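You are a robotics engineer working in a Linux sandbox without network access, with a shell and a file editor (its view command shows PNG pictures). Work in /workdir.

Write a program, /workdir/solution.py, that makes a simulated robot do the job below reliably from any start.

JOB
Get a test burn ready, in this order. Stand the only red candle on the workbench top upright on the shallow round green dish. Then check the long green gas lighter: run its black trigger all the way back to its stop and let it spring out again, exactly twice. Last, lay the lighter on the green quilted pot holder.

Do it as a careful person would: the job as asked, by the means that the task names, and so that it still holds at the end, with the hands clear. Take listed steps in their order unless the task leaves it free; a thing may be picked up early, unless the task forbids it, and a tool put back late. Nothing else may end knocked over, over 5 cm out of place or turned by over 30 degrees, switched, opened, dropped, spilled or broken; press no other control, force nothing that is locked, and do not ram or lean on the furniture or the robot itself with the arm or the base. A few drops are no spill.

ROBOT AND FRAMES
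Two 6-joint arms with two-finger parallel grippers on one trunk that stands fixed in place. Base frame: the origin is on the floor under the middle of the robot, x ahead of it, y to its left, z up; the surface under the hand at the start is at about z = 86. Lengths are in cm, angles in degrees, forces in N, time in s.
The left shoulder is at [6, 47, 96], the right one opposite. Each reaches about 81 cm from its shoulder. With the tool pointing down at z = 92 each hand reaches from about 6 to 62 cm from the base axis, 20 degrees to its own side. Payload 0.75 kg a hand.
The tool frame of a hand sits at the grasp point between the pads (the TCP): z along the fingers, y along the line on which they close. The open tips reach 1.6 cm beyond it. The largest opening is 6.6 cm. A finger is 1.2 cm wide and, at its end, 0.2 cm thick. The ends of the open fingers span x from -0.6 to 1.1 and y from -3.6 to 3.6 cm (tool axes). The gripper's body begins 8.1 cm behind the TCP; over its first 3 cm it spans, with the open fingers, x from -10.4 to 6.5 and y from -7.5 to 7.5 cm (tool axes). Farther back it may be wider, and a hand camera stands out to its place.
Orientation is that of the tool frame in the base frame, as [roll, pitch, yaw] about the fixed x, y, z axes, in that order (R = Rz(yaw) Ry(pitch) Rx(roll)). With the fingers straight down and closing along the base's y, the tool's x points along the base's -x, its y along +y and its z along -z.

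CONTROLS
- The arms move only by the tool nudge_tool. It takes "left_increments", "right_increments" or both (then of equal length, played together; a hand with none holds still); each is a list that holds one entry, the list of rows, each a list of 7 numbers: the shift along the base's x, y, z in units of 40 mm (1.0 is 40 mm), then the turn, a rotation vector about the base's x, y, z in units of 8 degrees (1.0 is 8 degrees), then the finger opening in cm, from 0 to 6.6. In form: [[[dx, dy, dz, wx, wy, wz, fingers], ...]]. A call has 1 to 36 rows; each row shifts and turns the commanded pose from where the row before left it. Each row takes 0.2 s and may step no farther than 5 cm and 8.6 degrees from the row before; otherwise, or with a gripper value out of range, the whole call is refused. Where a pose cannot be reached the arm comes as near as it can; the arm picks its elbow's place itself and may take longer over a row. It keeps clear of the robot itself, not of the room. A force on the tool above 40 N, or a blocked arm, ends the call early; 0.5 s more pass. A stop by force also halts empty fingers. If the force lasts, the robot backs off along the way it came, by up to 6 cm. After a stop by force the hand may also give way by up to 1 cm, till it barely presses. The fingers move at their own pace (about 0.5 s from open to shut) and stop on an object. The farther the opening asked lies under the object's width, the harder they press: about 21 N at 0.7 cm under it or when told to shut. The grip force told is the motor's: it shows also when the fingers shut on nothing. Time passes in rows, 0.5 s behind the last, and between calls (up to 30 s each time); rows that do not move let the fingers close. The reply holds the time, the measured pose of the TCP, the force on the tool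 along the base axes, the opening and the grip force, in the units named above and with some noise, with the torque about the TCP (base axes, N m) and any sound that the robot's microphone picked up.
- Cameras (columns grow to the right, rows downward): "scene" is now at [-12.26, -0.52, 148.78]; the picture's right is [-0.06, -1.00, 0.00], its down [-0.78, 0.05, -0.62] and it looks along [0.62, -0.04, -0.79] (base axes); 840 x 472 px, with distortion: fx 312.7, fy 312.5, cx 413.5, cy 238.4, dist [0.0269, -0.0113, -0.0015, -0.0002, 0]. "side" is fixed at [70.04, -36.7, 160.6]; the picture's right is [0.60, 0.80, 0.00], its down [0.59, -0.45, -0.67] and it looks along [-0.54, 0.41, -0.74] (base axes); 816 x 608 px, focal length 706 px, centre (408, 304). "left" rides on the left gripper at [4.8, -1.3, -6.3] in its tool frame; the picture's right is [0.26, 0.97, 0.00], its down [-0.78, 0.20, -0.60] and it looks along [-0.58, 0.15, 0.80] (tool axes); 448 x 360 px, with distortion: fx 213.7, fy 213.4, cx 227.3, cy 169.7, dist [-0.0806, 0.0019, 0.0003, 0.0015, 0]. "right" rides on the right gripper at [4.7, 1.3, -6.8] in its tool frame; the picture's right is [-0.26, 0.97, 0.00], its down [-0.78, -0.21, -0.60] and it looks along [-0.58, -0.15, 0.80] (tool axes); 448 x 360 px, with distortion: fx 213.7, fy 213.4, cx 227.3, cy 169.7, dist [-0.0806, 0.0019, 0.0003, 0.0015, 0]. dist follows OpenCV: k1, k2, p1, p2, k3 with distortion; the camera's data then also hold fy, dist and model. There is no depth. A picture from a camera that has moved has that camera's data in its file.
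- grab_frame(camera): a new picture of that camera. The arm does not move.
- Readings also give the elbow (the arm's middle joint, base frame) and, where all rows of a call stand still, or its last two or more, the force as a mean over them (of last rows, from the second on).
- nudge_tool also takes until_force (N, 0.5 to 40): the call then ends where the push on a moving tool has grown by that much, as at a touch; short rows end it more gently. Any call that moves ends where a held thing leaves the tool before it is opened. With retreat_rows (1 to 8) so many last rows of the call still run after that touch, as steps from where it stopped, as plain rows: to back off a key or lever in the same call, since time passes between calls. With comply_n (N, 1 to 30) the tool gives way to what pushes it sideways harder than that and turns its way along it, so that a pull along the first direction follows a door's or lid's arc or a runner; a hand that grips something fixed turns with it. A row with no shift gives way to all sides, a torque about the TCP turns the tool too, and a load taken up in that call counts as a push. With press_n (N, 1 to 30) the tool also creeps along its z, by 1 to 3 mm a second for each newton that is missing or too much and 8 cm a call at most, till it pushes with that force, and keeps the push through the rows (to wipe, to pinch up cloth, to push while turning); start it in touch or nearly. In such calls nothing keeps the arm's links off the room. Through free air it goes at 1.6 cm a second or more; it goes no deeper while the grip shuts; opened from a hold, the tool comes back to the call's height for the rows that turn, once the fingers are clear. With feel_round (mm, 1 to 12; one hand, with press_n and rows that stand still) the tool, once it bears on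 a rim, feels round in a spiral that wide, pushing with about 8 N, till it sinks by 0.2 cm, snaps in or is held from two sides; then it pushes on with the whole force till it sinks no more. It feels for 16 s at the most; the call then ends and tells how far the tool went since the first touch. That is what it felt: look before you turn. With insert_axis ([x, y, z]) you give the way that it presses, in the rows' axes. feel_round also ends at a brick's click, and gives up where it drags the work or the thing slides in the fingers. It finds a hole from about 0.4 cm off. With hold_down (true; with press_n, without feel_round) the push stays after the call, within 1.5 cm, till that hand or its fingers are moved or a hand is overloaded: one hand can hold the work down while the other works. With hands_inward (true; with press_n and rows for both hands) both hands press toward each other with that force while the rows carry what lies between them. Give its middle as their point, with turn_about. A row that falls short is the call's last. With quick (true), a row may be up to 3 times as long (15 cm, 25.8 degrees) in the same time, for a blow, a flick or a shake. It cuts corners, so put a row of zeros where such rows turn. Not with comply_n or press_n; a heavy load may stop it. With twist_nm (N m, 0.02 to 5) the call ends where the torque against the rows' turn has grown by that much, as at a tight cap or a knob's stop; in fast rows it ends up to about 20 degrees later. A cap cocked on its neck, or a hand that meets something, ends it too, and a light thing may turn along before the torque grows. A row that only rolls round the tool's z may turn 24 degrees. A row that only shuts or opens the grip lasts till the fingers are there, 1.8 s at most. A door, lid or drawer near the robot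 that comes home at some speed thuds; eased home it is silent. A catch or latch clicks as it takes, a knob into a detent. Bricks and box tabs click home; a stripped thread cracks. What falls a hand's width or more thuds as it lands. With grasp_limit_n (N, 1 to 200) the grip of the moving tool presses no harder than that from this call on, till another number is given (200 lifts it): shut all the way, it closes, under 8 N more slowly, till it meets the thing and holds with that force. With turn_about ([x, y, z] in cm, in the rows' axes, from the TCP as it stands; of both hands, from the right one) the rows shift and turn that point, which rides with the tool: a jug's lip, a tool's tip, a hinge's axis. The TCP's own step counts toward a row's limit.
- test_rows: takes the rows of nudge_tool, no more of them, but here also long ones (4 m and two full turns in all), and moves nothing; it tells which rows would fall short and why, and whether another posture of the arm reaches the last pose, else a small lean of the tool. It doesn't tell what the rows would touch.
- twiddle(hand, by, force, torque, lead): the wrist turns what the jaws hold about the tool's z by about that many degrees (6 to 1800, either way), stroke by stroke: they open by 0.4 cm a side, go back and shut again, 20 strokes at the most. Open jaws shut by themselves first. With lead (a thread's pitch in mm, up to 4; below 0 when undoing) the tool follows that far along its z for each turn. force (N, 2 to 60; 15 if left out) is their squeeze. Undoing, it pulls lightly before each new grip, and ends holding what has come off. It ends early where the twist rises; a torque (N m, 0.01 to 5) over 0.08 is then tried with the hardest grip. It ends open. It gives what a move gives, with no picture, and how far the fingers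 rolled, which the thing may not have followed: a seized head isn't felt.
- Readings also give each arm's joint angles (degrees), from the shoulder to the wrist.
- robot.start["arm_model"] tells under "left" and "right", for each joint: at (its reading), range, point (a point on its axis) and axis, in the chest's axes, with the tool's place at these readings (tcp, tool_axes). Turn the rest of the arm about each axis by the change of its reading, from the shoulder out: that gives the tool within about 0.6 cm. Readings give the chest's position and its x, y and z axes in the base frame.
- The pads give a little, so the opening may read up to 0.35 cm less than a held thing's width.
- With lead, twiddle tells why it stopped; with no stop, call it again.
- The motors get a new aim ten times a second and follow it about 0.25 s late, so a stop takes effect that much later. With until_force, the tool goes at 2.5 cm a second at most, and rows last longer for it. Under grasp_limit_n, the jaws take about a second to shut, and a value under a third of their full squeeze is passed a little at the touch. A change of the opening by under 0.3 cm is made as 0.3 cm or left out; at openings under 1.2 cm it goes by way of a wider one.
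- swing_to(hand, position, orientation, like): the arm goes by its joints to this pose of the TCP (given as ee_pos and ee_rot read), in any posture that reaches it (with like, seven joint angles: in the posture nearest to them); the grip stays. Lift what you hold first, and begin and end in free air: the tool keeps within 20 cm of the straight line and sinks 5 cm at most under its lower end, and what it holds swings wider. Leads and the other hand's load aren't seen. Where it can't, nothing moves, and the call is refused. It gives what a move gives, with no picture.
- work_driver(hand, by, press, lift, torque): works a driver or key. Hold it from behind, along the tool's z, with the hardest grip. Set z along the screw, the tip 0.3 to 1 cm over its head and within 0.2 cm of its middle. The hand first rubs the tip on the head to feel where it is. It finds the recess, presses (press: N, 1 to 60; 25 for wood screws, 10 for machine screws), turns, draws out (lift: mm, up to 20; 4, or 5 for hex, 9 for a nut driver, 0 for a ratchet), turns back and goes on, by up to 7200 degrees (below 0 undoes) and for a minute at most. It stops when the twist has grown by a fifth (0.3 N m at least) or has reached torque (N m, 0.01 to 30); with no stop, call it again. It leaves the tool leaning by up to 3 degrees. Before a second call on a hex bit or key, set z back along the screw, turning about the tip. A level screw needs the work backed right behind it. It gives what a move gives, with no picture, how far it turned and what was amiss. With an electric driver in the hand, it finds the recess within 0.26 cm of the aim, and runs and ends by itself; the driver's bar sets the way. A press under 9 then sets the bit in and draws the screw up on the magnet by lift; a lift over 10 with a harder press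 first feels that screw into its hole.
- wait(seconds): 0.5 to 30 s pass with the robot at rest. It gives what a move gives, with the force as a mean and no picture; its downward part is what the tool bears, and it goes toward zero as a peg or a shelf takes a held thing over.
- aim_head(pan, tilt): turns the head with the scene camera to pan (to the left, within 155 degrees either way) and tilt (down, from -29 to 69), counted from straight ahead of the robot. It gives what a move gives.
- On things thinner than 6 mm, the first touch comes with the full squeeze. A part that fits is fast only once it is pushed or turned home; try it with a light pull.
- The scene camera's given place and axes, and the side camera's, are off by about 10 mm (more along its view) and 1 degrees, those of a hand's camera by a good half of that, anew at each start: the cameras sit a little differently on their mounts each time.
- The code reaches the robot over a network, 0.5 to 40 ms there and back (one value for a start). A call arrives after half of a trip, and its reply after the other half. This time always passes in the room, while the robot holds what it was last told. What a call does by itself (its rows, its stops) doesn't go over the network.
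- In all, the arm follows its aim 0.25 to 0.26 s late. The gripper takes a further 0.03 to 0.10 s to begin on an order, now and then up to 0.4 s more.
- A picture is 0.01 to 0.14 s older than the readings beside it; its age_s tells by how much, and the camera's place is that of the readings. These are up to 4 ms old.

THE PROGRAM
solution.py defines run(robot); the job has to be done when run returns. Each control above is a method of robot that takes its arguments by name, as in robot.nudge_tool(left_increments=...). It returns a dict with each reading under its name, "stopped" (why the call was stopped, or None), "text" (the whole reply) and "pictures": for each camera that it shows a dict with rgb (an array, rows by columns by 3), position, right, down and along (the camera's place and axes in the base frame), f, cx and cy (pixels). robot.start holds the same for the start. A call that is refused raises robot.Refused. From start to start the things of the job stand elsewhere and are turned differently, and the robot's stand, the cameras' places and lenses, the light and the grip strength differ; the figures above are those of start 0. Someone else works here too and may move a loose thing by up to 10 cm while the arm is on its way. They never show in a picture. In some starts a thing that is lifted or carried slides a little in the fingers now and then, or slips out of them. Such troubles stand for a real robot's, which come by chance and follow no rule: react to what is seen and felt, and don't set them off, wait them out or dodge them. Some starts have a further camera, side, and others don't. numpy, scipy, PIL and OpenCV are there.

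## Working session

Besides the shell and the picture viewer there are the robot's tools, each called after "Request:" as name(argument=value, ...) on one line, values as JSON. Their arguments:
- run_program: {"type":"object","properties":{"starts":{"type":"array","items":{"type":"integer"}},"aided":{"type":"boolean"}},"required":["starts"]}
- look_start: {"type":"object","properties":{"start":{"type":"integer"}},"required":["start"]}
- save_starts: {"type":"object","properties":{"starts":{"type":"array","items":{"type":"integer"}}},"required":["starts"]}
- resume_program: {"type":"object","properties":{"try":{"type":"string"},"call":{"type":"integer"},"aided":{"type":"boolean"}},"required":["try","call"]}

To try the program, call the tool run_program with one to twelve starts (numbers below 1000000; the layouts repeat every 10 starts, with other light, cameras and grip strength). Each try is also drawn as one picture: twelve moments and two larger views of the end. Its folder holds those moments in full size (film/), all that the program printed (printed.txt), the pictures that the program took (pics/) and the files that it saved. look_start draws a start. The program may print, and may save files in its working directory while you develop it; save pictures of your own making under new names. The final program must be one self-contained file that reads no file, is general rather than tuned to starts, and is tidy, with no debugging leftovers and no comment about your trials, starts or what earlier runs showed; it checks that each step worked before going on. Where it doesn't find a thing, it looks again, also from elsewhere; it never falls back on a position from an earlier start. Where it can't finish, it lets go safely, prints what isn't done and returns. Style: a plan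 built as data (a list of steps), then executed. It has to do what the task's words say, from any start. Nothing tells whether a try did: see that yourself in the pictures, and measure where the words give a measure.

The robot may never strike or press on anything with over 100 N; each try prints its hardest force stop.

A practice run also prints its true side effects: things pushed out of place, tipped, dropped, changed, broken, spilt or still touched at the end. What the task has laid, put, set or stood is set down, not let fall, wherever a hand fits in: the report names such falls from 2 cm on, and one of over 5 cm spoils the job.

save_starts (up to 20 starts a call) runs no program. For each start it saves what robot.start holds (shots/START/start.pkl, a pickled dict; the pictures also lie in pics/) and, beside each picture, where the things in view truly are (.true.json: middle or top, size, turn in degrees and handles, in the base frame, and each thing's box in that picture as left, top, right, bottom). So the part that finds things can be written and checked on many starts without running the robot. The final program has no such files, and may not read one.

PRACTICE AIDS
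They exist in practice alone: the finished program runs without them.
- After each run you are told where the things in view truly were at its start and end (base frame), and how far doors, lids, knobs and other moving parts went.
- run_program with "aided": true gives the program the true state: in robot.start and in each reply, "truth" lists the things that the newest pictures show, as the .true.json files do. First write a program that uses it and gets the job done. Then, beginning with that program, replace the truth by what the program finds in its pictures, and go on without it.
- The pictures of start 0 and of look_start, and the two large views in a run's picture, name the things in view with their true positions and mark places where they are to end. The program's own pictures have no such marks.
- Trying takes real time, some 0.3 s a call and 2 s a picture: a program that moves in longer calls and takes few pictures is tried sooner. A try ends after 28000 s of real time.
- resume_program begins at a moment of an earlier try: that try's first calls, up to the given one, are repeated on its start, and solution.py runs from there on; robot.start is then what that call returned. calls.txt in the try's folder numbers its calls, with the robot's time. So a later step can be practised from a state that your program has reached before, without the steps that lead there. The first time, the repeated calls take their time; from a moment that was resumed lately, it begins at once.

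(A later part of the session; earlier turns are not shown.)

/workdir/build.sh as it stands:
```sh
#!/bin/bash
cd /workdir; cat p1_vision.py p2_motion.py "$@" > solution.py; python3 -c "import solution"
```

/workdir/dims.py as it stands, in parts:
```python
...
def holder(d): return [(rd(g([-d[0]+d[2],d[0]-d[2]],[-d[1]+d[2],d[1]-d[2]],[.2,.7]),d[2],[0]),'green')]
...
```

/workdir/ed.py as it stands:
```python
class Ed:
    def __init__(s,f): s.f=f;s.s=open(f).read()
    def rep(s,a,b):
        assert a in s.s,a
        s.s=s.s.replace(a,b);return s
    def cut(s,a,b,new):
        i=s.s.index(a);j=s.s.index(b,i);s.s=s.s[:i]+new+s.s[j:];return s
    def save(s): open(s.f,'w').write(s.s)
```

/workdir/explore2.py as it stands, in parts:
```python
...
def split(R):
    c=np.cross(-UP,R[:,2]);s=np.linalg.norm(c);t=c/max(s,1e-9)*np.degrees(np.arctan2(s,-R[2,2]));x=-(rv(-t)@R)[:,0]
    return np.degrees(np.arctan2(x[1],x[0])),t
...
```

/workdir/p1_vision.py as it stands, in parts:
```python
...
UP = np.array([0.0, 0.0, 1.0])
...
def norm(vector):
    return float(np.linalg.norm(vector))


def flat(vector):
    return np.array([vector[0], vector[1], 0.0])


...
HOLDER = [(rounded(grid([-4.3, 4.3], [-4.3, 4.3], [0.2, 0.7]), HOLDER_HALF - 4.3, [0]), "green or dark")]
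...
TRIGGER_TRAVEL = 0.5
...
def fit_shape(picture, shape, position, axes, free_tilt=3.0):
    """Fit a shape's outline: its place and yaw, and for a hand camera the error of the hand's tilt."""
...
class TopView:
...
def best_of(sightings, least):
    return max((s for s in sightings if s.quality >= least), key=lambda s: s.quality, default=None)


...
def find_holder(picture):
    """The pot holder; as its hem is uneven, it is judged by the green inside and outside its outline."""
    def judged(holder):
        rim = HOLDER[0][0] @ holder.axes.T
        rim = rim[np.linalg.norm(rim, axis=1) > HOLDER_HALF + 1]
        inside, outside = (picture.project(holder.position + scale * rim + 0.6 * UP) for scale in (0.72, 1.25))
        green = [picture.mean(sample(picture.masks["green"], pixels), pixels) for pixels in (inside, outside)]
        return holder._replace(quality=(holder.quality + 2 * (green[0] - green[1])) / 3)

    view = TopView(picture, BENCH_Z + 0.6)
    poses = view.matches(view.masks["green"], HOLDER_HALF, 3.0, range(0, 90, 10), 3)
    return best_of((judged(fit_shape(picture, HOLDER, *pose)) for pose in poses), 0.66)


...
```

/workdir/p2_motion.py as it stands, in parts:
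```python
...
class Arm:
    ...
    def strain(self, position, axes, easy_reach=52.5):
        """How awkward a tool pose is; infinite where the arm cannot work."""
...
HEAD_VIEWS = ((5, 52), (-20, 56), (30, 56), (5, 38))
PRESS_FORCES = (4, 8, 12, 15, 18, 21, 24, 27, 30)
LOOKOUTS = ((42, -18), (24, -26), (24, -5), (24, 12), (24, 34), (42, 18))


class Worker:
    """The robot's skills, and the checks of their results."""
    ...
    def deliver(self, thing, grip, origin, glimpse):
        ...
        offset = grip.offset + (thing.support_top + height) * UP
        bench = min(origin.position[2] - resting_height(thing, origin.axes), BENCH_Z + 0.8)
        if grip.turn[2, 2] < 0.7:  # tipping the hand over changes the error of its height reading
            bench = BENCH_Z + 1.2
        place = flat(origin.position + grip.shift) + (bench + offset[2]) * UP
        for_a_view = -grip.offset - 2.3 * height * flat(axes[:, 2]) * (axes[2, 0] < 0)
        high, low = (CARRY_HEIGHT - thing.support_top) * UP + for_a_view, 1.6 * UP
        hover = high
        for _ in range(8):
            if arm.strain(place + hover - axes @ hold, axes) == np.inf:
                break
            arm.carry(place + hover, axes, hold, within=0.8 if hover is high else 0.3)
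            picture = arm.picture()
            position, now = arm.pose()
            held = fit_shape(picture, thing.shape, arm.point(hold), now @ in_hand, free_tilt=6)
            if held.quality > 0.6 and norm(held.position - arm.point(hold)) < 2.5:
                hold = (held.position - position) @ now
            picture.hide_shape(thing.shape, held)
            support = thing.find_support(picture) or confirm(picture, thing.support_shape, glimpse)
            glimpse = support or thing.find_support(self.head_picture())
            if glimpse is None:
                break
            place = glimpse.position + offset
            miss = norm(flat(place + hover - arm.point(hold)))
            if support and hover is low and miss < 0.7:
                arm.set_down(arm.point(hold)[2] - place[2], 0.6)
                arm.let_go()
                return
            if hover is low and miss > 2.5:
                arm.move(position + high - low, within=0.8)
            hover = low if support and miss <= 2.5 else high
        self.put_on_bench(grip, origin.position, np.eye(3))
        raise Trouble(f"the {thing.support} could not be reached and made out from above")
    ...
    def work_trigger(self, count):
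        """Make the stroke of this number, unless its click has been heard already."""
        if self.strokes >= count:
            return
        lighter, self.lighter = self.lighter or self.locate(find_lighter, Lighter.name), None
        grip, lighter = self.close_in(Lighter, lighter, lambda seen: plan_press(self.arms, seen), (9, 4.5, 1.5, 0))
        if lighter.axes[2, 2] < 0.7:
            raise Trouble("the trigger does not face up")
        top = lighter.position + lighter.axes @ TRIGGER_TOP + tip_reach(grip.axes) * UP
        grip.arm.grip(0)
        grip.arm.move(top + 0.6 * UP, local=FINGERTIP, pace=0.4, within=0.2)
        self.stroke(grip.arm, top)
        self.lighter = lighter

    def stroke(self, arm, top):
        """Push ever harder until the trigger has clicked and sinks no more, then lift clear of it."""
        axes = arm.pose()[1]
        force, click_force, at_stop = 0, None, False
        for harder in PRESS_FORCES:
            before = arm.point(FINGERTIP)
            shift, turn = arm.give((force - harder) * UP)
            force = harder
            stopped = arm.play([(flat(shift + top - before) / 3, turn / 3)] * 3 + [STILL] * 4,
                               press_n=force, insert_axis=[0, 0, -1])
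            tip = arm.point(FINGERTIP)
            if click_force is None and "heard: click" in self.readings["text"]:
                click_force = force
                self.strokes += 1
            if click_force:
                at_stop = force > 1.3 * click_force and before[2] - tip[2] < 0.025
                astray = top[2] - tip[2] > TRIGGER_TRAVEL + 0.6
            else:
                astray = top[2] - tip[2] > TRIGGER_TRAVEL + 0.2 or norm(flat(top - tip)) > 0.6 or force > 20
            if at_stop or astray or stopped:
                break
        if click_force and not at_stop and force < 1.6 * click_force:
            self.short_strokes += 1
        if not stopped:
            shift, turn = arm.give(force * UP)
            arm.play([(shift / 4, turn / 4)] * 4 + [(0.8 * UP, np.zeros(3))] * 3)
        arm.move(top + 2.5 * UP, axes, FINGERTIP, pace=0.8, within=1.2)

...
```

```bash
cd /workdir && cat > t13.py <<'E'
import sys,glob,re,numpy as np
def nums(s): return [float(x) for x in re.findall(r'-?\d+\.?\d*',s)]
G=[]
for d in sorted(sum((glob.glob(f'runs/{r}_start*/out.txt') for r in sys.argv[2:]),[])):
    cur=[];aim=None
    for l in open(d):
        w=l.split()
        if '|' not in l: continue
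        a,b=l.split('|');A=nums(a);B=nums(b.split('STOP')[0])
        if w[1]=='aim': aim=A[-8]
        if w[1]=='stroke' and w[4][0]!='[': cur.append((int(A[2]),A[-8],B[-1] if B else None,'click' in l))
        elif cur:
            G.append(aim-cur[0][1])
            if sys.argv[1]=='v': print(d[5:-8].replace('_start','/'),'%.2f'%(aim-cur[0][1]),' '.join('%d:%s%s%s'%(c[0],'%d'%round(100*(p[1]-c[1])),'' if c[2] is None else '/%d'%(100*c[2]),'*'*c[3]) for p,c in zip(cur[:1]+cur,cur)))
            cur=[]
print(len(G),np.percentile(G,[0,5,25,50,75,95,100]).round(2))
E
python3 t13.py v 011 016 021; python3 t13.py n 01[0-9] 02?; awk '/STEP lay/{f=1} f' runs/021_start66/out.txt | grep -E "deliver |FIND|FIT|PLAN" | sed -n 1,48p | cut -c1-150
```

```text
011/10 0.76 4:0/16 8:30/43* 12:6/50 15:1/50
011/10 0.80 4:0/16 8:15/32* 12:15/48 15:2/50
011/11 1.08 4:0/11 8:18/28 12:16/45* 15:5/50 18:-1/50
011/11 0.38 4:0/5 8:24/27 12:21/47* 15:3/50 18:2/50
011/12 0.58 4:0/10 8:13/22 12:29/49* 15:2/50 18:1/50
011/12 0.64 4:0/5 8:26/28 12:23/50* 15:1/50 18:0/50
011/13 0.28 4:0/15 8:23/36* 12:14/50 15:2/50
011/13 0.37 4:0/9 8:30/38* 12:14/50 15:-1/50
011/14 0.58 4:0/6 8:21/26 12:16/40* 15:13/50 18:2/50
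011/14 0.62 4:0/8 8:10/16 12:24/35* 15:13/49 18:3/50 21:5/50 24:1/50
011/15 0.62 4:0/14 8:25/36* 12:14/50 15:1/50
011/15 0.84 4:0/11 8:28/37* 12:15/50 15:0/50
011/16 0.46 4:0/15 8:28/37* 12:14/50 15:2/50
011/16 0.59 4:0/7 8:32/33* 12:19/50 15:0/50
011/17 0.50 4:0/18 8:17/33* 12:18/50 15:0/50
011/17 0.21 4:0/2 8:22/25 12:30/50* 15:0/50 18:2/50
011/18 0.62 4:0/14 8:22/31* 12:18/48 15:3/50 18:1/50
011/18 0.53 4:0/13 8:23/33* 12:10/43 15:7/50 18:1/50
011/19 0.96 4:0/24 8:16/38* 12:12/50 15:1/50
011/19 0.96 4:0/15 8:20/36* 12:17/50 15:1/50
016/21 0.59 4:0/12 8:38/48* 12:2/50
016/21 0.66 4:0/9 8:38/45* 12:5/50 15:-1/50
016/22 0.85 4:0/7 8:11/19 12:20/37* 15:15/50 18:1/50
016/22 0.80 4:0/8 8:14/20 12:23/42* 15:8/50 18:0/50
016/25 0.70 4:0/9 8:5/15 12:21/31* 15:8/40 18:9/47 21:3/50 24:1/50
016/25 0.75 4:0/1 8:14/13 12:16/30 15:13/41* 18:7/46 21:4/50 24:0/50
016/28 0.33 4:0/3 8:16/19 12:20/37* 15:11/47 18:4/50 21:0/50
016/28 0.48 4:0/17 8:6/25 12:12/36* 15:15/49 18:3/50 21:0/50
016/29 0.56 4:0/12 8:5/16 12:15/31* 15:8/39 18:5/43 21:8/50 24:1/50
016/29 0.49 4:0/7 8:5/12 12:19/28 15:10/40* 18:10/47 21:3/50 24:1/50
021/66 0.65 4:0/15 8:25/39* 12:15/50 15:1/50
021/66 0.70 4:0/10 8:26/36* 12:17/50 15:1/50
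021/70 1.12 4:0/4 8:20/22 12:10/32* 15:4/36 18:10/48 21:3/50 24:0/50
021/70 1.32 4:0/8 8:12/18
021/70 1.15 4:0/1 8:10/12 12:19/31* 15:4/35 18:15/49 21:1/50
35 [0.21 0.31 0.52 0.62 0.8  1.13 1.32]
142 [0.11 0.28 0.52 0.65 0.75 1.04 1.32]
   FIND pot holder q 0.9 [39.83, 29.43, 86.0] x [0.55, 0.84, 0.0] z [-0.0, -0.0, 1.0] err [0.13, 1.43, 0.0]
   FIND long gas lighter q 0.99 [33.45, -0.5, 87.0] x [-0.5, 0.86, 0.0] z [0.0, 0.0, 1.0] err [0.05, -0.26, -0.0]
   PLAN lighter 1.44 left head -59.82 lean 12.0 roll 0.19 turn [0.0, 0.0, -15.0] [7.21, 26.85, 0.0] [0.83, -3.07, -0.0]
   FIND long gas lighter q 0.99 [32.32, -1.72, 87.2] x [-0.54, 0.84, -0.04] z [0.01, 0.05, 1.0] err [-1.09, -1.49, 0.2]
   FIT q 1.0 [0.16, 0.52, -0.24]
   FIT q 0.94 [0.56, -0.17, -0.22]
   FIT q 0.92 [-0.13, 0.56, 0.12]
109 deliver l 3  [33.98, 2.65, 91.81] [179.8, 11.8, 120.6] [11.3, -17.7, -1.4] 2.53 | [31.9, 8.4, 90.7] 27.0 1 -0.0 
110 deliver l 7  [35.83, 11.7, 91.94] [-179.2, 11.9, 115.6] [11.7, -14.0, -2.2] 2.53 | [34.1, 17.8, 90.8] 22.0 2 -0.0 
111 deliver l 6  [37.48, 20.32, 92.02] [-179.6, 12.1, 110.5] [12.8, -9.9, -2.3] 2.53 | [36.1, 26.6, 90.9] 16.0 3 -0.0 
112 deliver l 6  [39.36, 29.04, 92.27] [-179.7, 12.8, 105.5] [13.5, -6.5, -4.2] 2.53 | [38.3, 35.3, 91.1] 11.0 4 -0.0 
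113 PIC 26 deliver left
   FIT q 0.91 [-0.24, 0.91, 0.33]
   FIND pot holder q 0.85 [40.01, 28.26, 86.84] x [0.49, 0.87, -0.02] z [-0.04, 0.04, 1.0] err [0.31, 0.26, 0.84]
114 deliver l 4  [41.02, 24.8, 92.47] [179.2, 13.4, 104.8] [-12.6, 5.9, -2.1] 2.49 | [40.0, 31.1, 91.0] 11.0 1 -0.0 
115 deliver l 1  [41.06, 24.33, 91.57] [179.6, 11.8, 104.9] [-11.0, 7.0, -3.3] 2.49 | [40.0, 30.6, 89.8] 11.0 4 -0.0 
116 PIC 27 deliver left
   FIT q 1.01 [-0.05, 0.04, -0.19]
   FIND pot holder q 0.81 [40.55, 27.39, 85.9] x [0.46, 0.89, -0.03] z [-0.01, 0.04, 1.0] err [0.85, -0.61, -0.1]
117 deliver l 1  [41.65, 23.42, 90.91] [-180.0, 11.6, 105.0] [-11.8, 7.2, -1.6] 2.49 | [40.6, 29.7, 89.1] 11.0 4 -0.0 
118 PIC 28 deliver left
   FIT q 0.96 [0.09, -0.09, -0.14]
   FIND pot holder q 0.67 [40.8, 28.7, 86.0] x [0.98, 0.17, 0.0] z [0.0, 0.0, 1.0] err [1.1, 0.7, 0.0]
119 deliver l 1  [41.75, 24.42, 90.39] [-179.1, 11.3, 105.5] [9.6, -5.5, 0.1] 2.49 | [40.6, 30.7, 88.7] 12.0 3 -0.0 
120 deliver l 1  [41.83, 24.85, 90.48] [-179.3, 11.5, 105.4] [14.4, -8.6, -2.5] 2.49 | [40.7, 31.1, 88.7] 12.0 3 -0.0 
121 deliver l 1  [41.71, 24.95, 90.82] [-179.3, 11.5, 105.3] [3.2, -3.2, -9.5] 2.49 | [40.6, 31.2, 89.0] 12.0 3 -0.0 
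122 deliver l 1  [41.74, 24.91, 90.98] [-179.2, 11.4, 105.4] [1.0, 0.0, -10.0] 2.49 | [40.6, 31.2, 89.2] 12.0 3 -0.0 
123 PIC 29 deliver left
   FIT q 0.93 [0.0, -0.01, -0.0]
   FIND pot holder q 0.8 [40.6, 27.45, 86.04] x [0.46, 0.89, -0.02] z [-0.0, 0.03, 1.0] err [0.9, -0.55, 0.04]
124 deliver l 1  [41.55, 23.7, 91.4] [-179.8, 11.9, 105.3] [0.4, 1.0, -6.3] 2.49 | [40.5, 30.0, 89.6] 12.0 4 -0.0 
125 deliver l 1  [41.74, 23.47, 91.45] [179.6, 12.3, 105.1] [3.4, -1.0, -3.1] 2.49 | [40.7, 29.7, 89.6] 12.0 4 -0.0 
126 deliver l 1  [41.77, 23.45, 91.27] [179.3, 12.5, 105.1] [11.8, -6.0, 0.9] 2.49 | [40.7, 29.7, 89.4] 12.0 5 -0.0 
127 PIC 30 deliver left
   FIT q 0.93 [-0.02, 0.05, 0.06]
   FIND pot holder q 0.67 [40.8, 28.7, 86.0] x [0.98, 0.17, 0.0] z [0.0, 0.0, 1.0] err [1.1, 0.7, 0.0]
128 deliver l 1  [41.84, 24.67, 90.72] [-180.0, 12.0, 105.2] [13.2, -8.6, -5.1] 2.49 | [40.7, 30.9, 88.9] 12.0 4 -0.0 
129 deliver l 1  [41.72, 24.84, 90.86] [-179.8, 11.9, 105.3] [10.5, -7.5, -6.7] 2.49 | [40.6, 31.1, 89.0] 12.0 4 -0.0 
130 PIC 31 deliver left
   FIT q 0.99 [-0.07, 0.04, 0.06]
   FIND pot holder q 0.79 [40.73, 27.39, 85.96] x [0.45, 0.89, -0.02] z [-0.0, 0.02, 1.0] err [1.03, -0.61, -0.04]
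131 deliver l 1  [41.8, 23.77, 91.6] [179.6, 12.5, 105.1] [-5.4, 4.4, -4.3] 2.49 | [40.7, 30.0, 89.7] 12.0 5 -0.0 
132 deliver l 1  [41.88, 23.35, 91.62] [179.3, 12.6, 104.6] [-10.8, 6.7, -1.6] 2.49 | [40.9, 29.6, 89.7] 11.0 5 -0.0 
133 deliver l 1  [42.01, 23.27, 91.29] [179.1, 12.7, 104.7] [2.0, 0.1, 5.5] 2.49 | [41.0, 29.5, 89.4] 11.0 5 -0.0 
134 deliver l 1  [41.78, 23.41, 90.8] [179.2, 12.6, 104.7] [2.7, -0.6, 4.8] 2.49 | [40.8, 29.6, 88.9] 11.0 5 -0.0 
135 PIC 32 deliver left
   FIT q 0.9 [0.07, -0.02, -0.04]
   FIND pot holder q 0.67 [40.2, 29.0, 86.0] x [0.94, 0.34, 0.0] z [0.0, 0.0, 1.0] err [0.5, 1.0, 0.0]
```

```bash
cd /workdir && python3 - <<'E'
from ed import Ed
e=Ed('p1_vision.py')
e.rep('''    return best_of((judged(fit_shape(picture, HOLDER, *pose)) for pose in poses), 0.66)''','''    fits = [fit_shape(picture, HOLDER, *pose) for pose in poses]
    return best_of((judged(holder) for holder in fits if holder.quality > 0.2), 0.66)''')
e.save()
e=Ed('p2_motion.py')
e.rep('''        for _ in range(8):
            if arm.strain(place''','''        for look in range(8):
            if arm.strain(place''')
e.rep('miss < 0.7:','miss < 0.6 + 0.1 * look:')
e.rep('top + 0.6 * UP, local','top + 0.7 * UP, local')
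e.rep('force, click_force, at_stop = 0, None, False','force, click_force = 0, None')
e.rep('''            if click_force:
                at_stop = force > 1.3 * click_force and before[2] - tip[2] < 0.025
                astray = top[2] - tip[2] > TRIGGER_TRAVEL + 0.6
            else:
                astray = top[2] - tip[2] > TRIGGER_TRAVEL + 0.2 or norm(flat(top - tip)) > 0.6 or force > 20
            if at_stop or astray or stopped:
                break
        if click_force and not at_stop and force < 1.6 * click_force:
''','''            depth, stalled = top[2] - tip[2], before[2] - tip[2] < 0.025
            at_stop = click_force and stalled and force >= STOP_PER_CLICK * click_force
            astray = (stalled and depth > TRIGGER_TRAVEL) or norm(flat(top - tip)) > 0.6 or force > 20
            if at_stop or (astray and not click_force) or depth > TRIGGER_TRAVEL + 0.9 or stopped:
                break
        if click_force and force < STOP_PER_CLICK * click_force:
''')
e.rep('''LOOKOUTS = ((42, -18), (24, -26), (24, -5), (24, 12), (24, 34), (42, 18))
''','')
e.rep('''PRESS_FORCES = (4, 8, 12, 15, 18, 21, 24, 27, 30)
''','''LOOKOUTS = ((42, -18), (24, -26), (24, -5), (24, 12), (24, 34), (42, 18))
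PRESS_FORCES = (4, 8, 12, 15, 18, 21, 24, 27, 30)
STOP_PER_CLICK = 1.55  # the trigger's spring pushes back this much harder at its stop than at its click
''')
e.save()
E
./build.sh shim.py; cat t11.py | head -30; python3 t11.py 011 016 021 2>&1 | tail -12 | cut -c1-220
```

```text
from dev import *
import glob
from multiprocessing import Pool
n='pot holder'
def job(d):
    cv2.setNumThreads(1)
    run,s=d[5:8],int(d.split('start')[1]);L,M=load(s,run);out=[]
    for i,l in enumerate(L):
        if n not in l.get('found',{}): continue
        p=pic(l,M);tag=l['tag'].split('/')[-1]
        if tag=='deliver' and l['cam']!='scene':
            c,R=tpose(l,'long gas lighter')
            if l['T']['long gas lighter']['tilt']>20: continue
            p.hide_shape(V.LIGHTER,V.fit_shape(p,V.LIGHTER,c,R,6))
        elif l['found'].get('long gas lighter'): p.hide_shape(V.LIGHTER,V.Sighting(*l['found']['long gas lighter']))
        r=V.find_holder(p);c,R=tpose(l,n)
        out.append(((tag,l['cam']=='scene'),f'{int(run)}:{s}:{i}',round(r.quality,2) if r else 0,round(V.norm((r.position-c)[:2]),1) if r else 99))
    return out
if __name__=='__main__':
    R=sum(Pool(2).map(job,sum((glob.glob(f'runs/{r}_start*') for r in sys.argv[1:]),[])),[])
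    for k in sorted({r[0] for r in R}):
        x=[r[1:] for r in R if r[0]==k];lim=6.3 if k[1] else 2.6
        print(k,len(x),'med',np.median([r[1:] for r in x],0),'\n  low good',sorted([r for r in x if r[2]<=lim],key=lambda r:r[1])[:6],'\n  bad',[r for r in x if r[2]>lim])
('is_in_place', False) 17 med [0.96 1.6 ] 
  low good [('16:21:38', 0.89, 2.5), ('11:15:28', 0.9, 1.6), ('11:12:31', 0.91, 1.1), ('16:25:40', 0.91, 1.6), ('16:29:44', 0.91, 1.7), ('11:19:40', 0.93, 1.9)] 
  bad []
('is_in_place', True) 34 med [0.86 2.  ] 
  low good [('11:10:32', 0.79, 1.9), ('11:10:30', 0.8, 1.9), ('11:16:36', 0.81, 3.0), ('11:13:43', 0.81, 3.0), ('11:13:45', 0.81, 2.9), ('11:16:38', 0.82, 3.1)] 
  bad []
('locate', False) 5 med [ 0. 99.] 
  low good [('16:22:49', 0.99, 1.7)] 
  bad [('16:22:45', 0, 99), ('16:22:46', 0, 99), ('16:22:47', 0, 99), ('16:22:48', 0, 99)]
('locate', True) 22 med [0.93 2.3 ] 
  low good [('16:25:30', 0.84, 1.8), ('11:16:26', 0.87, 3.5), ('11:13:32', 0.89, 4.0), ('16:28:20', 0.89, 1.4), ('16:25:23', 0.89, 1.8), ('11:15:20', 0.9, 1.9)] 
  bad []
```

Request:
run_program(starts=[70,66,73,74,75,76,77,78,79,80], aided=true)

```text
start 70: the program ran to its end; ended at 173 s after 161 calls; force stops 0; side effects: none; picture: runs/022_start70/film.png
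truly, at the start (base frame, cm): red candle middle [44.3, 0.7, 89.2], turned 28.0 degrees; candle dish middle [30.1, -22.3, 86.8], turned -102.0 degrees; lighter trigger middle [26.6, 0.3, 88.4], slid to -0.0 (shut 0.0, open 0.5); long gas lighter middle [26.0, 1.9, 87.0], turned 19.0 degrees; pot holder middle [32.0, 31.9, 86.6], turned 73.0 degrees; nail middle [52.7, 15.2, 90.2], turned -90.0 degrees; wicked tealight cup middle [51.5, 8.6, 87.3], turned -90.0 degrees; wicked tealight cup middle [51.9, 2.8, 87.3], turned -90.0 degrees; kitchen scale tare button middle [49.1, -25.0, 87.9], slid to -0.0 (shut 0.0, open 0.2); silicone candle mould middle [55.5, 18.0, 89.4], turned -90.0 degrees; wicked tealight cup middle [57.7, 8.6, 87.3], turned -90.0 degrees; wicked tealight cup middle [58.1, 2.8, 87.3], turned -90.0 degrees; kitchen scale middle [58.0, -19.9, 86.9], turned -93.0 degrees; packing drawer middle [43.2, -0.1, 73.1], slid to 0.0 (shut 0.0, open 38.0)
truly, at the end (base frame, cm): red candle middle [29.7, -22.4, 89.7], turned 28.0 degrees; candle dish middle [30.1, -22.3, 86.8], turned -102.0 degrees; lighter trigger middle [32.8, 32.2, 89.5], slid to -0.0 (shut 0.0, open 0.5); long gas lighter middle [31.9, 33.6, 88.1], turned 33.0 degrees; pot holder middle [32.0, 31.9, 86.6], turned 73.0 degrees; enamel saucepan middle [60.6, 64.5, 90.4], turned 52.0 degrees; tool drawer middle [43.2, 59.7, 73.1], slid to 0.0 (shut 0.0, open 38.0)
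truly, parts that move: lighter trigger slides from 0 (shut) to 5 (open) mm: -0 at the start, -0 to 5 on the way, -0 at the end; kitchen scale tare button slides from 0 (shut) to 2 (open) mm: -0 at the start, -0 to -0 on the way, -0 at the end; packing drawer slides from 0 (shut) to 380 (open) mm: 0 at the start, 0 to 0 on the way, 0 at the end; tool drawer slides from 0 (shut) to 380 (open) mm: 0 at the start, 0 to 0 on the way, 0 at the end
Done.

start 66: the program ran to its end; ended at 167 s after 159 calls; force stops 0; side effects: none; picture: runs/022_start66/film.png
truly, at the start (base frame, cm): red candle middle [51.6, -20.7, 89.2], turned -88.0 degrees; candle dish middle [40.5, -13.6, 86.8], turned -83.0 degrees; lighter trigger middle [31.2, 3.6, 88.4], slid to -0.0 (shut 0.0, open 0.5); long gas lighter middle [30.3, 5.0, 87.0], turned 31.0 degrees; pot holder middle [39.7, 28.0, 86.6], turned 147.0 degrees; nail middle [57.7, 15.2, 90.2], turned -90.0 degrees; silicone candle mould middle [60.5, 18.0, 89.4], turned -90.0 degrees; nail middle [63.3, 15.2, 90.2], turned -90.0 degrees; wicked tealight cup middle [61.0, 3.5, 87.3], turned -90.0 degrees; wicked tealight cup middle [61.4, -2.3, 87.3], turned -90.0 degrees; packing drawer middle [48.2, -0.1, 73.1], slid to 0.0 (shut 0.0, open 38.0); wicked tealight cup middle [67.2, 3.5, 87.3], turned -90.0 degrees; wicked tealight cup middle [67.6, -2.3, 87.3], turned -90.0 degrees
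truly, at the end (base frame, cm): red candle middle [40.6, -13.4, 89.7], turned -83.0 degrees; candle dish middle [40.5, -13.6, 86.8], turned -83.0 degrees; lighter trigger middle [39.5, 28.6, 89.5], slid to -0.0 (shut 0.0, open 0.5); long gas lighter middle [39.2, 30.3, 88.1], turned 11.0 degrees; pot holder middle [38.9, 28.0, 86.6], turned 146.0 degrees; enamel saucepan middle [65.6, 64.5, 90.4], turned 52.0 degrees; tool drawer middle [48.2, 59.7, 73.1], slid to 0.0 (shut 0.0, open 38.0)
truly, parts that move: lighter trigger slides from 0 (shut) to 5 (open) mm: -0 at the start, -0 to 5 on the way, -0 at the end; packing drawer slides from 0 (shut) to 380 (open) mm: 0 at the start, 0 to 0 on the way, 0 at the end; tool drawer slides from 0 (shut) to 380 (open) mm: 0 at the start, 0 to 0 on the way, 0 at the end; kitchen scale tare button slides from 0 (shut) to 2 (open) mm: -0 at the start, -0 to -0 on the way, -0 at the end
Trying to stand the red candle on the dish: it slipped out of the fingers
Done.

start 73: the program ran to its end; ended at 170 s after 149 calls; force stops 1, the hardest at 40 N; side effects: none; picture: runs/022_start73/film.png
truly, at the start (base frame, cm): red candle middle [46.4, 0.1, 89.2], turned 80.0 degrees; candle dish middle [31.6, -19.4, 86.8], turned 133.0 degrees; lighter trigger middle [37.3, -0.8, 88.4], slid to -0.0 (shut 0.0, open 0.5); long gas lighter middle [37.2, 0.9, 87.0], turned 2.0 degrees; pot holder middle [40.4, 42.5, 86.6], turned 29.0 degrees; wicked tealight cup middle [50.3, 13.5, 87.3], turned -90.0 degrees; kitchen scale tare button middle [47.9, -20.1, 87.9], slid to -0.0 (shut 0.0, open 0.2); wicked tealight cup middle [50.7, 7.7, 87.3], turned -90.0 degrees; nail middle [57.7, 25.2, 90.2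], turned -90.0 degrees; wicked tealight cup middle [56.5, 13.5, 87.3], turned -90.0 degrees; wicked tealight cup middle [56.9, 7.7, 87.3], turned -90.0 degrees; nail middle [57.7, 30.8, 90.2], turned -90.0 degrees; second mould cavity middle [57.7, 25.2, 87.1], slid to -0.0 (shut 0.0, open 0.0); kitchen scale middle [56.8, -15.0, 86.9], turned -93.0 degrees; first mould cavity middle [57.7, 30.8, 87.1], slid to -0.0 (shut 0.0, open 0.0); silicone candle mould middle [60.5, 28.0, 89.4], turned -90.0 degrees
truly, at the end (base frame, cm): red candle middle [31.9, -19.6, 89.7], turned 80.0 degrees; candle dish middle [31.6, -19.4, 86.8], turned 133.0 degrees; lighter trigger middle [41.2, 42.4, 89.5], slid to -0.0 (shut 0.0, open 0.5); long gas lighter middle [41.5, 44.1, 88.1], turned -10.0 degrees; pot holder middle [40.4, 42.5, 86.6], turned 29.0 degrees; enamel saucepan middle [65.6, 74.5, 90.4], turned 52.0 degrees; tool drawer middle [48.3, 69.7, 73.1], slid to 0.0 (shut 0.0, open 38.0)
truly, parts that move: lighter trigger slides from 0 (shut) to 5 (open) mm: -0 at the start, -0 to 5 on the way, -0 at the end; kitchen scale tare button slides from 0 (shut) to 2 (open) mm: -0 at the start, -0 to -0 on the way, -0 at the end; second mould cavity slides from 0 (shut) to 0 (open) mm: -0 at the start, -0 to -0 on the way, -0 at the end; first mould cavity slides from 0 (shut) to 0 (open) mm: -0 at the start, -0 to -0 on the way, -0 at the end; tool drawer slides from 0 (shut) to 380 (open) mm: 0 at the start, 0 to 0 on the way, 0 at the end; packing drawer slides from 0 (shut) to 380 (open) mm: 0 at the start, 0 to 0 on the way, 0 at the end; fourth mould cavity slides from 0 (shut) to 0 (open) mm: -0 at the start, -0 to -0 on the way, -0 at the end
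Done.

start 74: the program ran to its end; ended at 140 s after 137 calls; force stops 0; side effects: none; picture: runs/022_start74/film.png
truly, at the start (base frame, cm): red candle middle [46.0, -10.9, 89.2], turned -139.0 degrees; candle dish middle [34.5, -24.4, 86.8], turned -19.0 degrees; lighter trigger middle [43.3, 6.2, 88.4], slid to -0.0 (shut 0.0, open 0.5); long gas lighter middle [41.6, 6.0, 87.0], turned 96.0 degrees; pot holder middle [33.6, 20.7, 86.6], turned -178.0 degrees; nail middle [57.7, 20.2, 90.2], turned -90.0 degrees; nail middle [57.7, 25.8, 90.2], turned -90.0 degrees; wicked tealight cup middle [56.5, 2.5, 87.3], turned -90.0 degrees; wicked tealight cup middle [56.9, -3.3, 87.3], turned -90.0 degrees; silicone candle mould middle [60.5, 23.0, 89.4], turned -90.0 degrees; nail middle [63.3, 20.2, 90.2], turned -90.0 degrees; packing drawer middle [48.2, 4.9, 73.1], slid to 0.0 (shut 0.0, open 38.0); kitchen scale tare button middle [54.1, -31.1, 87.9], slid to -0.0 (shut 0.0, open 0.2); nail middle [63.3, 25.8, 90.2], turned -90.0 degrees; wicked tealight cup middle [62.7, 2.5, 87.3], turned -90.0 degrees; wicked tealight cup middle [63.1, -3.3, 87.3], turned -90.0 degrees
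truly, at the end (base frame, cm): red candle middle [34.1, -23.8, 89.7], turned -139.0 degrees; candle dish middle [34.5, -24.4, 86.8], turned -19.0 degrees; lighter trigger middle [33.6, 21.3, 89.4], slid to -0.0 (shut 0.0, open 0.5); long gas lighter middle [32.3, 20.2, 88.1], turned 131.0 degrees; pot holder middle [33.3, 21.0, 86.6], turned -178.0 degrees; enamel saucepan middle [65.6, 69.5, 90.4], turned 52.0 degrees; tool drawer middle [48.2, 64.7, 73.1], slid to 0.0 (shut 0.0, open 38.0); kitchen scale tare button middle [54.1, -31.1, 87.9], slid to -0.0 (shut 0.0, open 0.2)
truly, parts that move: lighter trigger slides from 0 (shut) to 5 (open) mm: -0 at the start, -0 to 5 on the way, -0 at the end; packing drawer slides from 0 (shut) to 380 (open) mm: 0 at the start, 0 to 0 on the way, 0 at the end; kitchen scale tare button slides from 0 (shut) to 2 (open) mm: -0 at the start, -0 to -0 on the way, -0 at the end; tool drawer slides from 0 (shut) to 380 (open) mm: 0 at the start, 0 to 0 on the way, 0 at the end
Done.

start 75: the program ran to its end; ended at 154 s after 151 calls; force stops 0; side effects: none; picture: runs/022_start75/film.png
truly, at the start (base frame, cm): red candle middle [55.2, -7.0, 89.2], turned 96.0 degrees; candle dish middle [39.8, -18.0, 86.8], turned -97.0 degrees; lighter trigger middle [40.3, 11.4, 88.4], slid to -0.0 (shut 0.0, open 0.5); long gas lighter middle [41.5, 10.2, 87.0], turned -135.0 degrees; pot holder middle [42.5, 39.2, 86.6], turned -67.0 degrees; wicked tealight cup middle [55.5, 8.5, 87.3], turned -90.0 degrees; wicked tealight cup middle [55.9, 2.7, 87.3], turned -90.0 degrees; wicked tealight cup middle [61.7, 8.5, 87.3], turned -90.0 degrees; silicone candle mould middle [65.5, 23.0, 89.4],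 turned -90.0 degrees; wicked tealight cup middle [62.1, 2.7, 87.3], turned -90.0 degrees; packing drawer middle [53.2, 4.9, 73.1], slid to 0.0 (shut 0.0, open 38.0)
truly, at the end (base frame, cm): red candle middle [39.8, -17.7, 89.7], turned 96.0 degrees; candle dish middle [39.8, -18.0, 86.8], turned -97.0 degrees; lighter trigger middle [41.3, 39.2, 89.4], slid to -0.0 (shut 0.0, open 0.5); long gas lighter middle [40.9, 37.5, 88.1], turned 166.0 degrees; pot holder middle [42.5, 39.2, 86.6], turned -68.0 degrees; tool drawer middle [53.2, 64.7, 73.1], slid to 0.0 (shut 0.0, open 38.0); enamel saucepan middle [70.6, 69.5, 90.4], turned 52.0 degrees
truly, parts that move: lighter trigger slides from 0 (shut) to 5 (open) mm: -0 at the start, -0 to 5 on the way, -0 at the end; packing drawer slides from 0 (shut) to 380 (open) mm: 0 at the start, 0 to 0 on the way, 0 at the end; tool drawer slides from 0 (shut) to 380 (open) mm: 0 at the start, 0 to 0 on the way, 0 at the end; kitchen scale tare button slides from 0 (shut) to 2 (open) mm: -0 at the start, -0 to -0 on the way, -0 at the end
Done.

start 76: the program ran to its end; ended at 185 s after 174 calls; force stops 0; side effects: none; picture: runs/022_start76/film.png
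truly, at the start (base frame, cm): red candle middle [51.6, -20.7, 89.2], turned -88.0 degrees; candle dish middle [40.5, -13.6, 86.8], turned -83.0 degrees; lighter trigger middle [31.2, 3.6, 88.4], slid to -0.0 (shut 0.0, open 0.5); long gas lighter middle [30.3, 5.0, 87.0], turned 31.0 degrees; pot holder middle [39.7, 28.0, 86.6], turned 147.0 degrees; nail middle [57.7, 15.2, 90.2], turned -90.0 degrees; nail middle [57.7, 20.8, 90.2], turned -90.0 degrees; silicone candle mould middle [60.5, 18.0, 89.4], turned -90.0 degrees; nail middle [63.3, 15.2, 90.2], turned -90.0 degrees; nail middle [63.3, 20.8, 90.2], turned -90.0 degrees; kitchen scale tare button middle [58.6, -30.1, 87.9], slid to -0.0 (shut 0.0, open 0.2); wicked tealight cup middle [61.0, 3.5, 87.3], turned -90.0 degrees; wicked tealight cup middle [61.4, -2.3, 87.3], turned -90.0 degrees; packing drawer middle [48.2, -0.1, 73.1], slid to 0.0 (shut 0.0, open 38.0); wicked tealight cup middle [67.2, 3.5, 87.3], turned -90.0 degrees; kitchen scale middle [67.5, -25.0, 86.9], turned -93.0 degrees
truly, at the end (base frame, cm): red candle middle [40.9, -13.4, 89.7], turned -87.0 degrees; candle dish middle [40.5, -13.6, 86.8], turned -83.0 degrees; lighter trigger middle [40.5, 28.8, 89.5], slid to -0.0 (shut 0.0, open 0.5); long gas lighter middle [40.1, 30.5, 88.1], turned 11.0 degrees; pot holder middle [39.7, 28.0, 86.6], turned 147.0 degrees; enamel saucepan middle [65.6, 64.5, 90.4], turned 52.0 degrees; tool drawer middle [48.2, 59.7, 73.1], slid to 0.0 (shut 0.0, open 38.0)
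truly, parts that move: lighter trigger slides from 0 (shut) to 5 (open) mm: -0 at the start, -0 to 5 on the way, -0 at the end; kitchen scale tare button slides from 0 (shut) to 2 (open) mm: -0 at the start, -0 to -0 on the way, -0 at the end; packing drawer slides from 0 (shut) to 380 (open) mm: 0 at the start, 0 to 0 on the way, 0 at the end; tool drawer slides from 0 (shut) to 380 (open) mm: 0 at the start, 0 to 0 on the way, 0 at the end
Trying to lay the lighter on the pot holder: it slipped out of the fingers
Done.

start 77: the program ran to its end; ended at 185 s after 171 calls; force stops 0; side effects: none; picture: runs/022_start77/film.png
truly, at the start (base frame, cm): red candle middle [48.3, -2.6, 89.2], turned 32.0 degrees; candle dish middle [34.7, -17.4, 86.8], turned -122.0 degrees; lighter trigger middle [32.7, 2.1, 88.4], slid to -0.0 (shut 0.0, open 0.5); long gas lighter middle [32.2, 3.7, 87.0], turned 18.0 degrees; pot holder middle [44.2, 42.4, 86.6], turned -3.0 degrees; nail middle [57.7, 25.2, 90.2], turned -90.0 degrees; wicked tealight cup middle [56.5, 10.5, 87.3], turned -90.0 degrees; second mould cavity middle [57.7, 25.2, 87.1], slid to -0.0 (shut 0.0, open 0.0); nail middle [57.7, 30.8, 90.2], turned -90.0 degrees; wicked tealight cup middle [56.9, 4.7, 87.3], turned -90.0 degrees; kitchen scale tare button middle [54.1, -23.1, 87.9], slid to -0.0 (shut 0.0, open 0.2); silicone candle mould middle [60.5, 28.0, 89.4], turned -90.0 degrees; first mould cavity middle [57.7, 30.8, 87.1], slid to -0.0 (shut 0.0, open 0.0); wicked tealight cup middle [62.7, 10.5, 87.3], turned -90.0 degrees; packing drawer middle [48.2, 9.9, 73.1], slid to 0.0 (shut 0.0, open 38.0); wicked tealight cup middle [63.1, 4.7, 87.3], turned -90.0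 degrees
truly, at the end (base frame, cm): red candle middle [34.4, -17.4, 89.7], turned 37.0 degrees; candle dish middle [34.7, -17.4, 86.8], turned -122.0 degrees; lighter trigger middle [44.6, 40.9, 89.5], slid to -0.0 (shut 0.0, open 0.5); long gas lighter middle [43.5, 42.3, 88.1], turned 41.0 degrees; pot holder middle [44.2, 42.4, 86.6], turned -3.0 degrees; enamel saucepan middle [65.6, 74.5, 90.4], turned 52.0 degrees; tool drawer middle [48.3, 69.7, 73.1], slid to 0.0 (shut 0.0, open 38.0)
truly, parts that move: lighter trigger slides from 0 (shut) to 5 (open) mm: -0 at the start, -0 to 5 on the way, -0 at the end; second mould cavity slides from 0 (shut) to 0 (open) mm: -0 at the start, -0 to -0 on the way, -0 at the end; kitchen scale tare button slides from 0 (shut) to 2 (open) mm: -0 at the start, -0 to -0 on the way, -0 at the end; first mould cavity slides from 0 (shut) to 0 (open) mm: -0 at the start, -0 to -0 on the way, -0 at the end; packing drawer slides from 0 (shut) to 380 (open) mm: 0 at the start, 0 to 0 on the way, 0 at the end; tool drawer slides from 0 (shut) to 380 (open) mm: 0 at the start, 0 to 0 on the way, 0 at the end
Trying to stand the red candle on the dish: it slipped out of the fingers
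Done.

start 78: the program ran to its end; ended at 173 s after 156 calls; force stops 0; side effects: none; picture: runs/022_start78/film.png
truly, at the start (base frame, cm): red candle middle [42.0, 9.7, 89.2], turned 126.0 degrees; candle dish middle [25.8, -15.7, 86.8], turned 128.0 degrees; lighter trigger middle [29.0, 5.4, 88.4], slid to -0.0 (shut 0.0, open 0.5); long gas lighter middle [28.1, 6.9, 87.0], turned 31.0 degrees; pot holder middle [32.3, 43.0, 86.6], turned 13.0 degrees; wicked tealight cup middle [51.9, 6.5, 87.3], turned -90.0 degrees; nail middle [52.7, 20.2, 90.2], turned -90.0 degrees; nail middle [52.7, 25.8, 90.2], turned -90.0 degrees; kitchen scale tare button middle [49.1, -21.2, 87.9], slid to -0.0 (shut 0.0, open 0.2); wicked tealight cup middle [51.5, 12.3, 87.3], turned -90.0 degrees; silicone candle mould middle [55.5, 23.0, 89.4], turned -90.0 degrees; nail middle [58.3, 20.2, 90.2], turned -90.0 degrees; wicked tealight cup middle [58.1, 6.5, 87.3], turned -90.0 degrees; nail middle [58.3, 25.8, 90.2], turned -90.0 degrees; kitchen scale middle [58.0, -16.2, 86.9], turned -93.0 degrees; packing drawer middle [43.2, 4.9, 73.1], slid to 0.0 (shut 0.0, open 38.0)
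truly, at the end (base frame, cm): red candle middle [25.5, -15.4, 89.7], turned 112.0 degrees; candle dish middle [25.8, -15.7, 86.8], turned 128.0 degrees; lighter trigger middle [32.9, 41.3, 89.5], slid to -0.0 (shut 0.0, open 0.5); long gas lighter middle [31.5, 42.3, 88.1], turned 55.0 degrees; pot holder middle [32.3, 43.0, 86.6], turned 13.0 degrees; enamel saucepan middle [60.6, 69.5, 90.4], turned 52.0 degrees; tool drawer middle [43.2, 64.7, 73.1], slid to 0.0 (shut 0.0, open 38.0)
truly, parts that move: lighter trigger slides from 0 (shut) to 5 (open) mm: -0 at the start, -0 to 5 on the way, -0 at the end; kitchen scale tare button slides from 0 (shut) to 2 (open) mm: -0 at the start, -0 to -0 on the way, -0 at the end; packing drawer slides from 0 (shut) to 380 (open) mm: 0 at the start, 0 to 0 on the way, 0 at the end; tool drawer slides from 0 (shut) to 380 (open) mm: 0 at the start, 0 to 0 on the way, 0 at the end
Done.

start 79: the program ran to its end; ended at 151 s after 138 calls; force stops 0; side effects: none; picture: runs/022_start79/film.png
truly, at the start (base frame, cm): red candle middle [46.7, 9.1, 89.2], turned 27.0 degrees; candle dish middle [36.9, -13.8, 86.8], turned 168.0 degrees; lighter trigger middle [33.5, 7.6, 88.4], slid to -0.0 (shut 0.0, open 0.5); long gas lighter middle [34.5, 6.2, 87.0], turned -145.0 degrees; pot holder middle [42.5, 31.6, 86.6], turned 170.0 degrees; nail middle [57.7, 25.2, 90.2], turned -90.0 degrees; nail middle [57.7, 30.8, 90.2], turned -90.0 degrees; silicone candle mould middle [60.5, 28.0, 89.4], turned -90.0 degrees; nail middle [63.3, 25.2, 90.2], turned -90.0 degrees; nail middle [63.3, 30.8, 90.2], turned -90.0 degrees; wicked tealight cup middle [59.9, 13.5, 87.3], turned -90.0 degrees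; wicked tealight cup middle [60.3, 7.7, 87.3], turned -90.0 degrees; kitchen scale tare button middle [57.5, -20.0, 87.9], slid to -0.0 (shut 0.0, open 0.2); wicked tealight cup middle [66.1, 13.5, 87.3], turned -90.0 degrees; packing drawer middle [48.2, 9.9, 73.1], slid to 0.0 (shut 0.0, open 38.0); wicked tealight cup middle [66.5, 7.7, 87.3], turned -90.0 degrees
truly, at the end (base frame, cm): red candle middle [36.3, -13.9, 89.7], turned 43.0 degrees; candle dish middle [36.9, -13.8, 86.8], turned 168.0 degrees; lighter trigger middle [42.8, 32.8, 89.5], slid to -0.0 (shut 0.0, open 0.5); long gas lighter middle [43.4, 31.2, 88.1], turned -159.0 degrees; pot holder middle [42.5, 31.6, 86.6], turned 170.0 degrees; enamel saucepan middle [65.6, 74.5, 90.4], turned 52.0 degrees; tool drawer middle [48.2, 69.7, 73.1], slid to 0.0 (shut 0.0, open 38.0)
truly, parts that move: lighter trigger slides from 0 (shut) to 5 (open) mm: -0 at the start, -0 to 5 on the way, -0 at the end; kitchen scale tare button slides from 0 (shut) to 2 (open) mm: -0 at the start, -0 to -0 on the way, -0 at the end; packing drawer slides from 0 (shut) to 380 (open) mm: 0 at the start, 0 to 0 on the way, 0 at the end; tool drawer slides from 0 (shut) to 380 (open) mm: 0 at the start, 0 to 0 on the way, 0 at the end
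Done.

start 80: the program ran to its end; ended at 144 s after 132 calls; force stops 0; side effects: none; picture: runs/022_start80/film.png
truly, at the start (base frame, cm): red candle middle [44.3, 0.7, 89.2], turned 28.0 degrees; candle dish middle [30.1, -22.3, 86.8], turned -102.0 degrees; lighter trigger middle [26.6, 0.3, 88.4], slid to -0.0 (shut 0.0, open 0.5); long gas lighter middle [26.0, 1.9, 87.0], turned 19.0 degrees; pot holder middle [32.0, 31.9, 86.6], turned 73.0 degrees; wicked tealight cup middle [51.9, 2.8, 87.3], turned -90.0 degrees; kitchen scale tare button middle [49.1, -25.0, 87.9], slid to -0.0 (shut 0.0, open 0.2); nail middle [52.7, 15.2, 90.2], turned -90.0 degrees; nail middle [52.7, 20.8, 90.2], turned -90.0 degrees; wicked tealight cup middle [51.5, 8.6, 87.3], turned -90.0 degrees; silicone candle mould middle [55.5, 18.0, 89.4], turned -90.0 degrees; wicked tealight cup middle [58.1, 2.8, 87.3], turned -90.0 degrees; packing drawer middle [43.2, -0.1, 73.1], slid to 0.0 (shut 0.0, open 38.0); kitchen scale middle [58.0, -19.9, 86.9], turned -93.0 degrees; nail middle [58.3, 15.2, 90.2], turned -90.0 degrees; nail middle [58.3, 20.8, 90.2], turned -90.0 degrees
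truly, at the end (base frame, cm): red candle middle [29.6, -22.6, 89.7], turned 28.0 degrees; candle dish middle [30.1, -22.3, 86.8], turned -102.0 degrees; lighter trigger middle [33.1, 32.1, 89.5], slid to -0.0 (shut 0.0, open 0.5); long gas lighter middle [32.2, 33.6, 88.1], turned 32.0 degrees; pot holder middle [32.0, 31.9, 86.6], turned 73.0 degrees; enamel saucepan middle [60.6, 64.5, 90.4], turned 52.0 degrees; tool drawer middle [43.2, 59.7, 73.1], slid to 0.0 (shut 0.0, open 38.0)
truly, parts that move: lighter trigger slides from 0 (shut) to 5 (open) mm: -0 at the start, -0 to 5 on the way, -0 at the end; kitchen scale tare button slides from 0 (shut) to 2 (open) mm: -0 at the start, -0 to -0 on the way, -0 at the end; packing drawer slides from 0 (shut) to 380 (open) mm: 0 at the start, 0 to 0 on the way, 0 at the end; tool drawer slides from 0 (shut) to 380 (open) mm: 0 at the start, 0 to 0 on the way, 0 at the end
Done.
```

```bash
cd /workdir && python3 rep.py 022 | sed 's/\([0-9]\.[0-9][0-9]\)[0-9]*/\1/g'
```

```text
022_start66 r16/0 r16/0 r16/0 l9/0 l9/4 l12/0  [c8 f12 e18 F25 d0.0 t0] [c8 f12 e15 F23 d0.2 t0] q {'dish': 0.77, 'cand': 0.64, 'gas': 0.66, 'hold': 0.83} carry [4.2 4.4] rel [0.0, 0.0, 0.0] Fmax 23 ['27 deliver slip'] [1.0, 1.0]
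022_start70 r24/0 r9/-133 r9/-135 l8/-2  [c15 f21 e24 F36 d0.0 t0] [c12 f21 e24 F34 d0.4 t0] q {'dish': 0.77, 'cand': 0.82, 'gas': 0.58, 'hold': 0.84} carry [4.8 4.3] rel [0.0, 0.1] Fmax 25 [] [0.98, 0.89]
022_start73 r32/0 r21/-141 l24/-26 l32/-37  [c15 f21 e24 F38 d0.3 t0] [c15 f21 e24 F35 d0.2 t0] q {'dish': 0.73, 'cand': 0.91, 'gas': 0.75, 'hold': 0.82} carry [4.3 4.7] rel [0.0, 0.1] Fmax 24 ['67 stroke force'] [1.0, 0.98]
022_start74 r16/0 l15/52 l21/52 l20/59  [c8 f12 e15 F22 d0.0 t0] [c8 f12 e15 F23 d0.1 t0] q {'dish': 0.6, 'cand': 0.84, 'gas': 0.66, 'hold': 0.83} carry [4.2 4.6] rel [0.0, 0.0] Fmax 25 [] [1.0, 0.97]
022_start75 r24/0 r28/0 l3/2 l6/-2 l0/1  [c12 f15 e21 F30 d0.2 t0] [c12 f18 e21 F26 d0.1 t0] q {'dish': 0.69, 'cand': 0.88, 'gas': 0.73, 'hold': 0.92} carry [4.5 4.2] rel [0.0, 0.0] Fmax 26 [] [1.0, 0.98]
022_start76 r16/0 r16/0 l6/0 l9/4 l8/0 l8/-7  [c12 f15 e21 F30 d0.0 t0] [c12 f15 e21 F32 d0.0 t0] q {'dish': 0.79, 'cand': 0.88, 'gas': 0.71, 'hold': 0.84} carry [4.2 4.3] rel [0.0, 0.0, 0.0] Fmax 26 ['124 deliver slip'] [1.0, 1.0]
022_start77 r36/0 r24/0 l12/-15 l12/-10 l16/-17  [c12 f15 e21 F32 d0.1 t0] [c12 f15 e21 F30 d0.1 t0] q {'dish': 0.68, 'cand': 0.73, 'gas': 0.68, 'hold': 0.88} carry [4.2 4.7] rel [0.0, 0.0, 0.0] Fmax 22 ['23 deliver slip'] [1.0, 1.0]
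022_start78 r44/0 l48/-29 l3/0 l0/0 l4/0  [c8 f15 e18 F24 d0.1 t0] [c12 f12 e21 F31 d0.1 t0] q {'dish': (0.67, 1), 'cand': 0.93, 'gas': 0.76, 'hold': 0.84} carry [4.4 4.2] rel [0.0, 0.0] Fmax 22 [] [1.0, 0.98]
022_start79 r44/0 l6/2 l3/0 l0/2  [c12 f18 e21 F31 d0.1 t0] [c15 f18 e24 F31 d0.1 t0] q {'dish': (0.61, 1), 'cand': 0.9, 'gas': 0.64, 'hold': 0.83} carry [4.4 4.1] rel [0.0, 0.3] Fmax 23 [] [1.0, 0.97]
022_start80 r28/0 r6/-132 r9/-133 l12/-6  [c12 f12 e21 F29 d0.1 t0] [c8 f12 e15 F26 d0.1 t0] q {'dish': 0.83, 'cand': 0.92, 'gas': 0.83, 'hold': 0.87} carry [4.7 4.1] rel [0.0, 0.0] Fmax 25 [] [1.0, 1.0]
```

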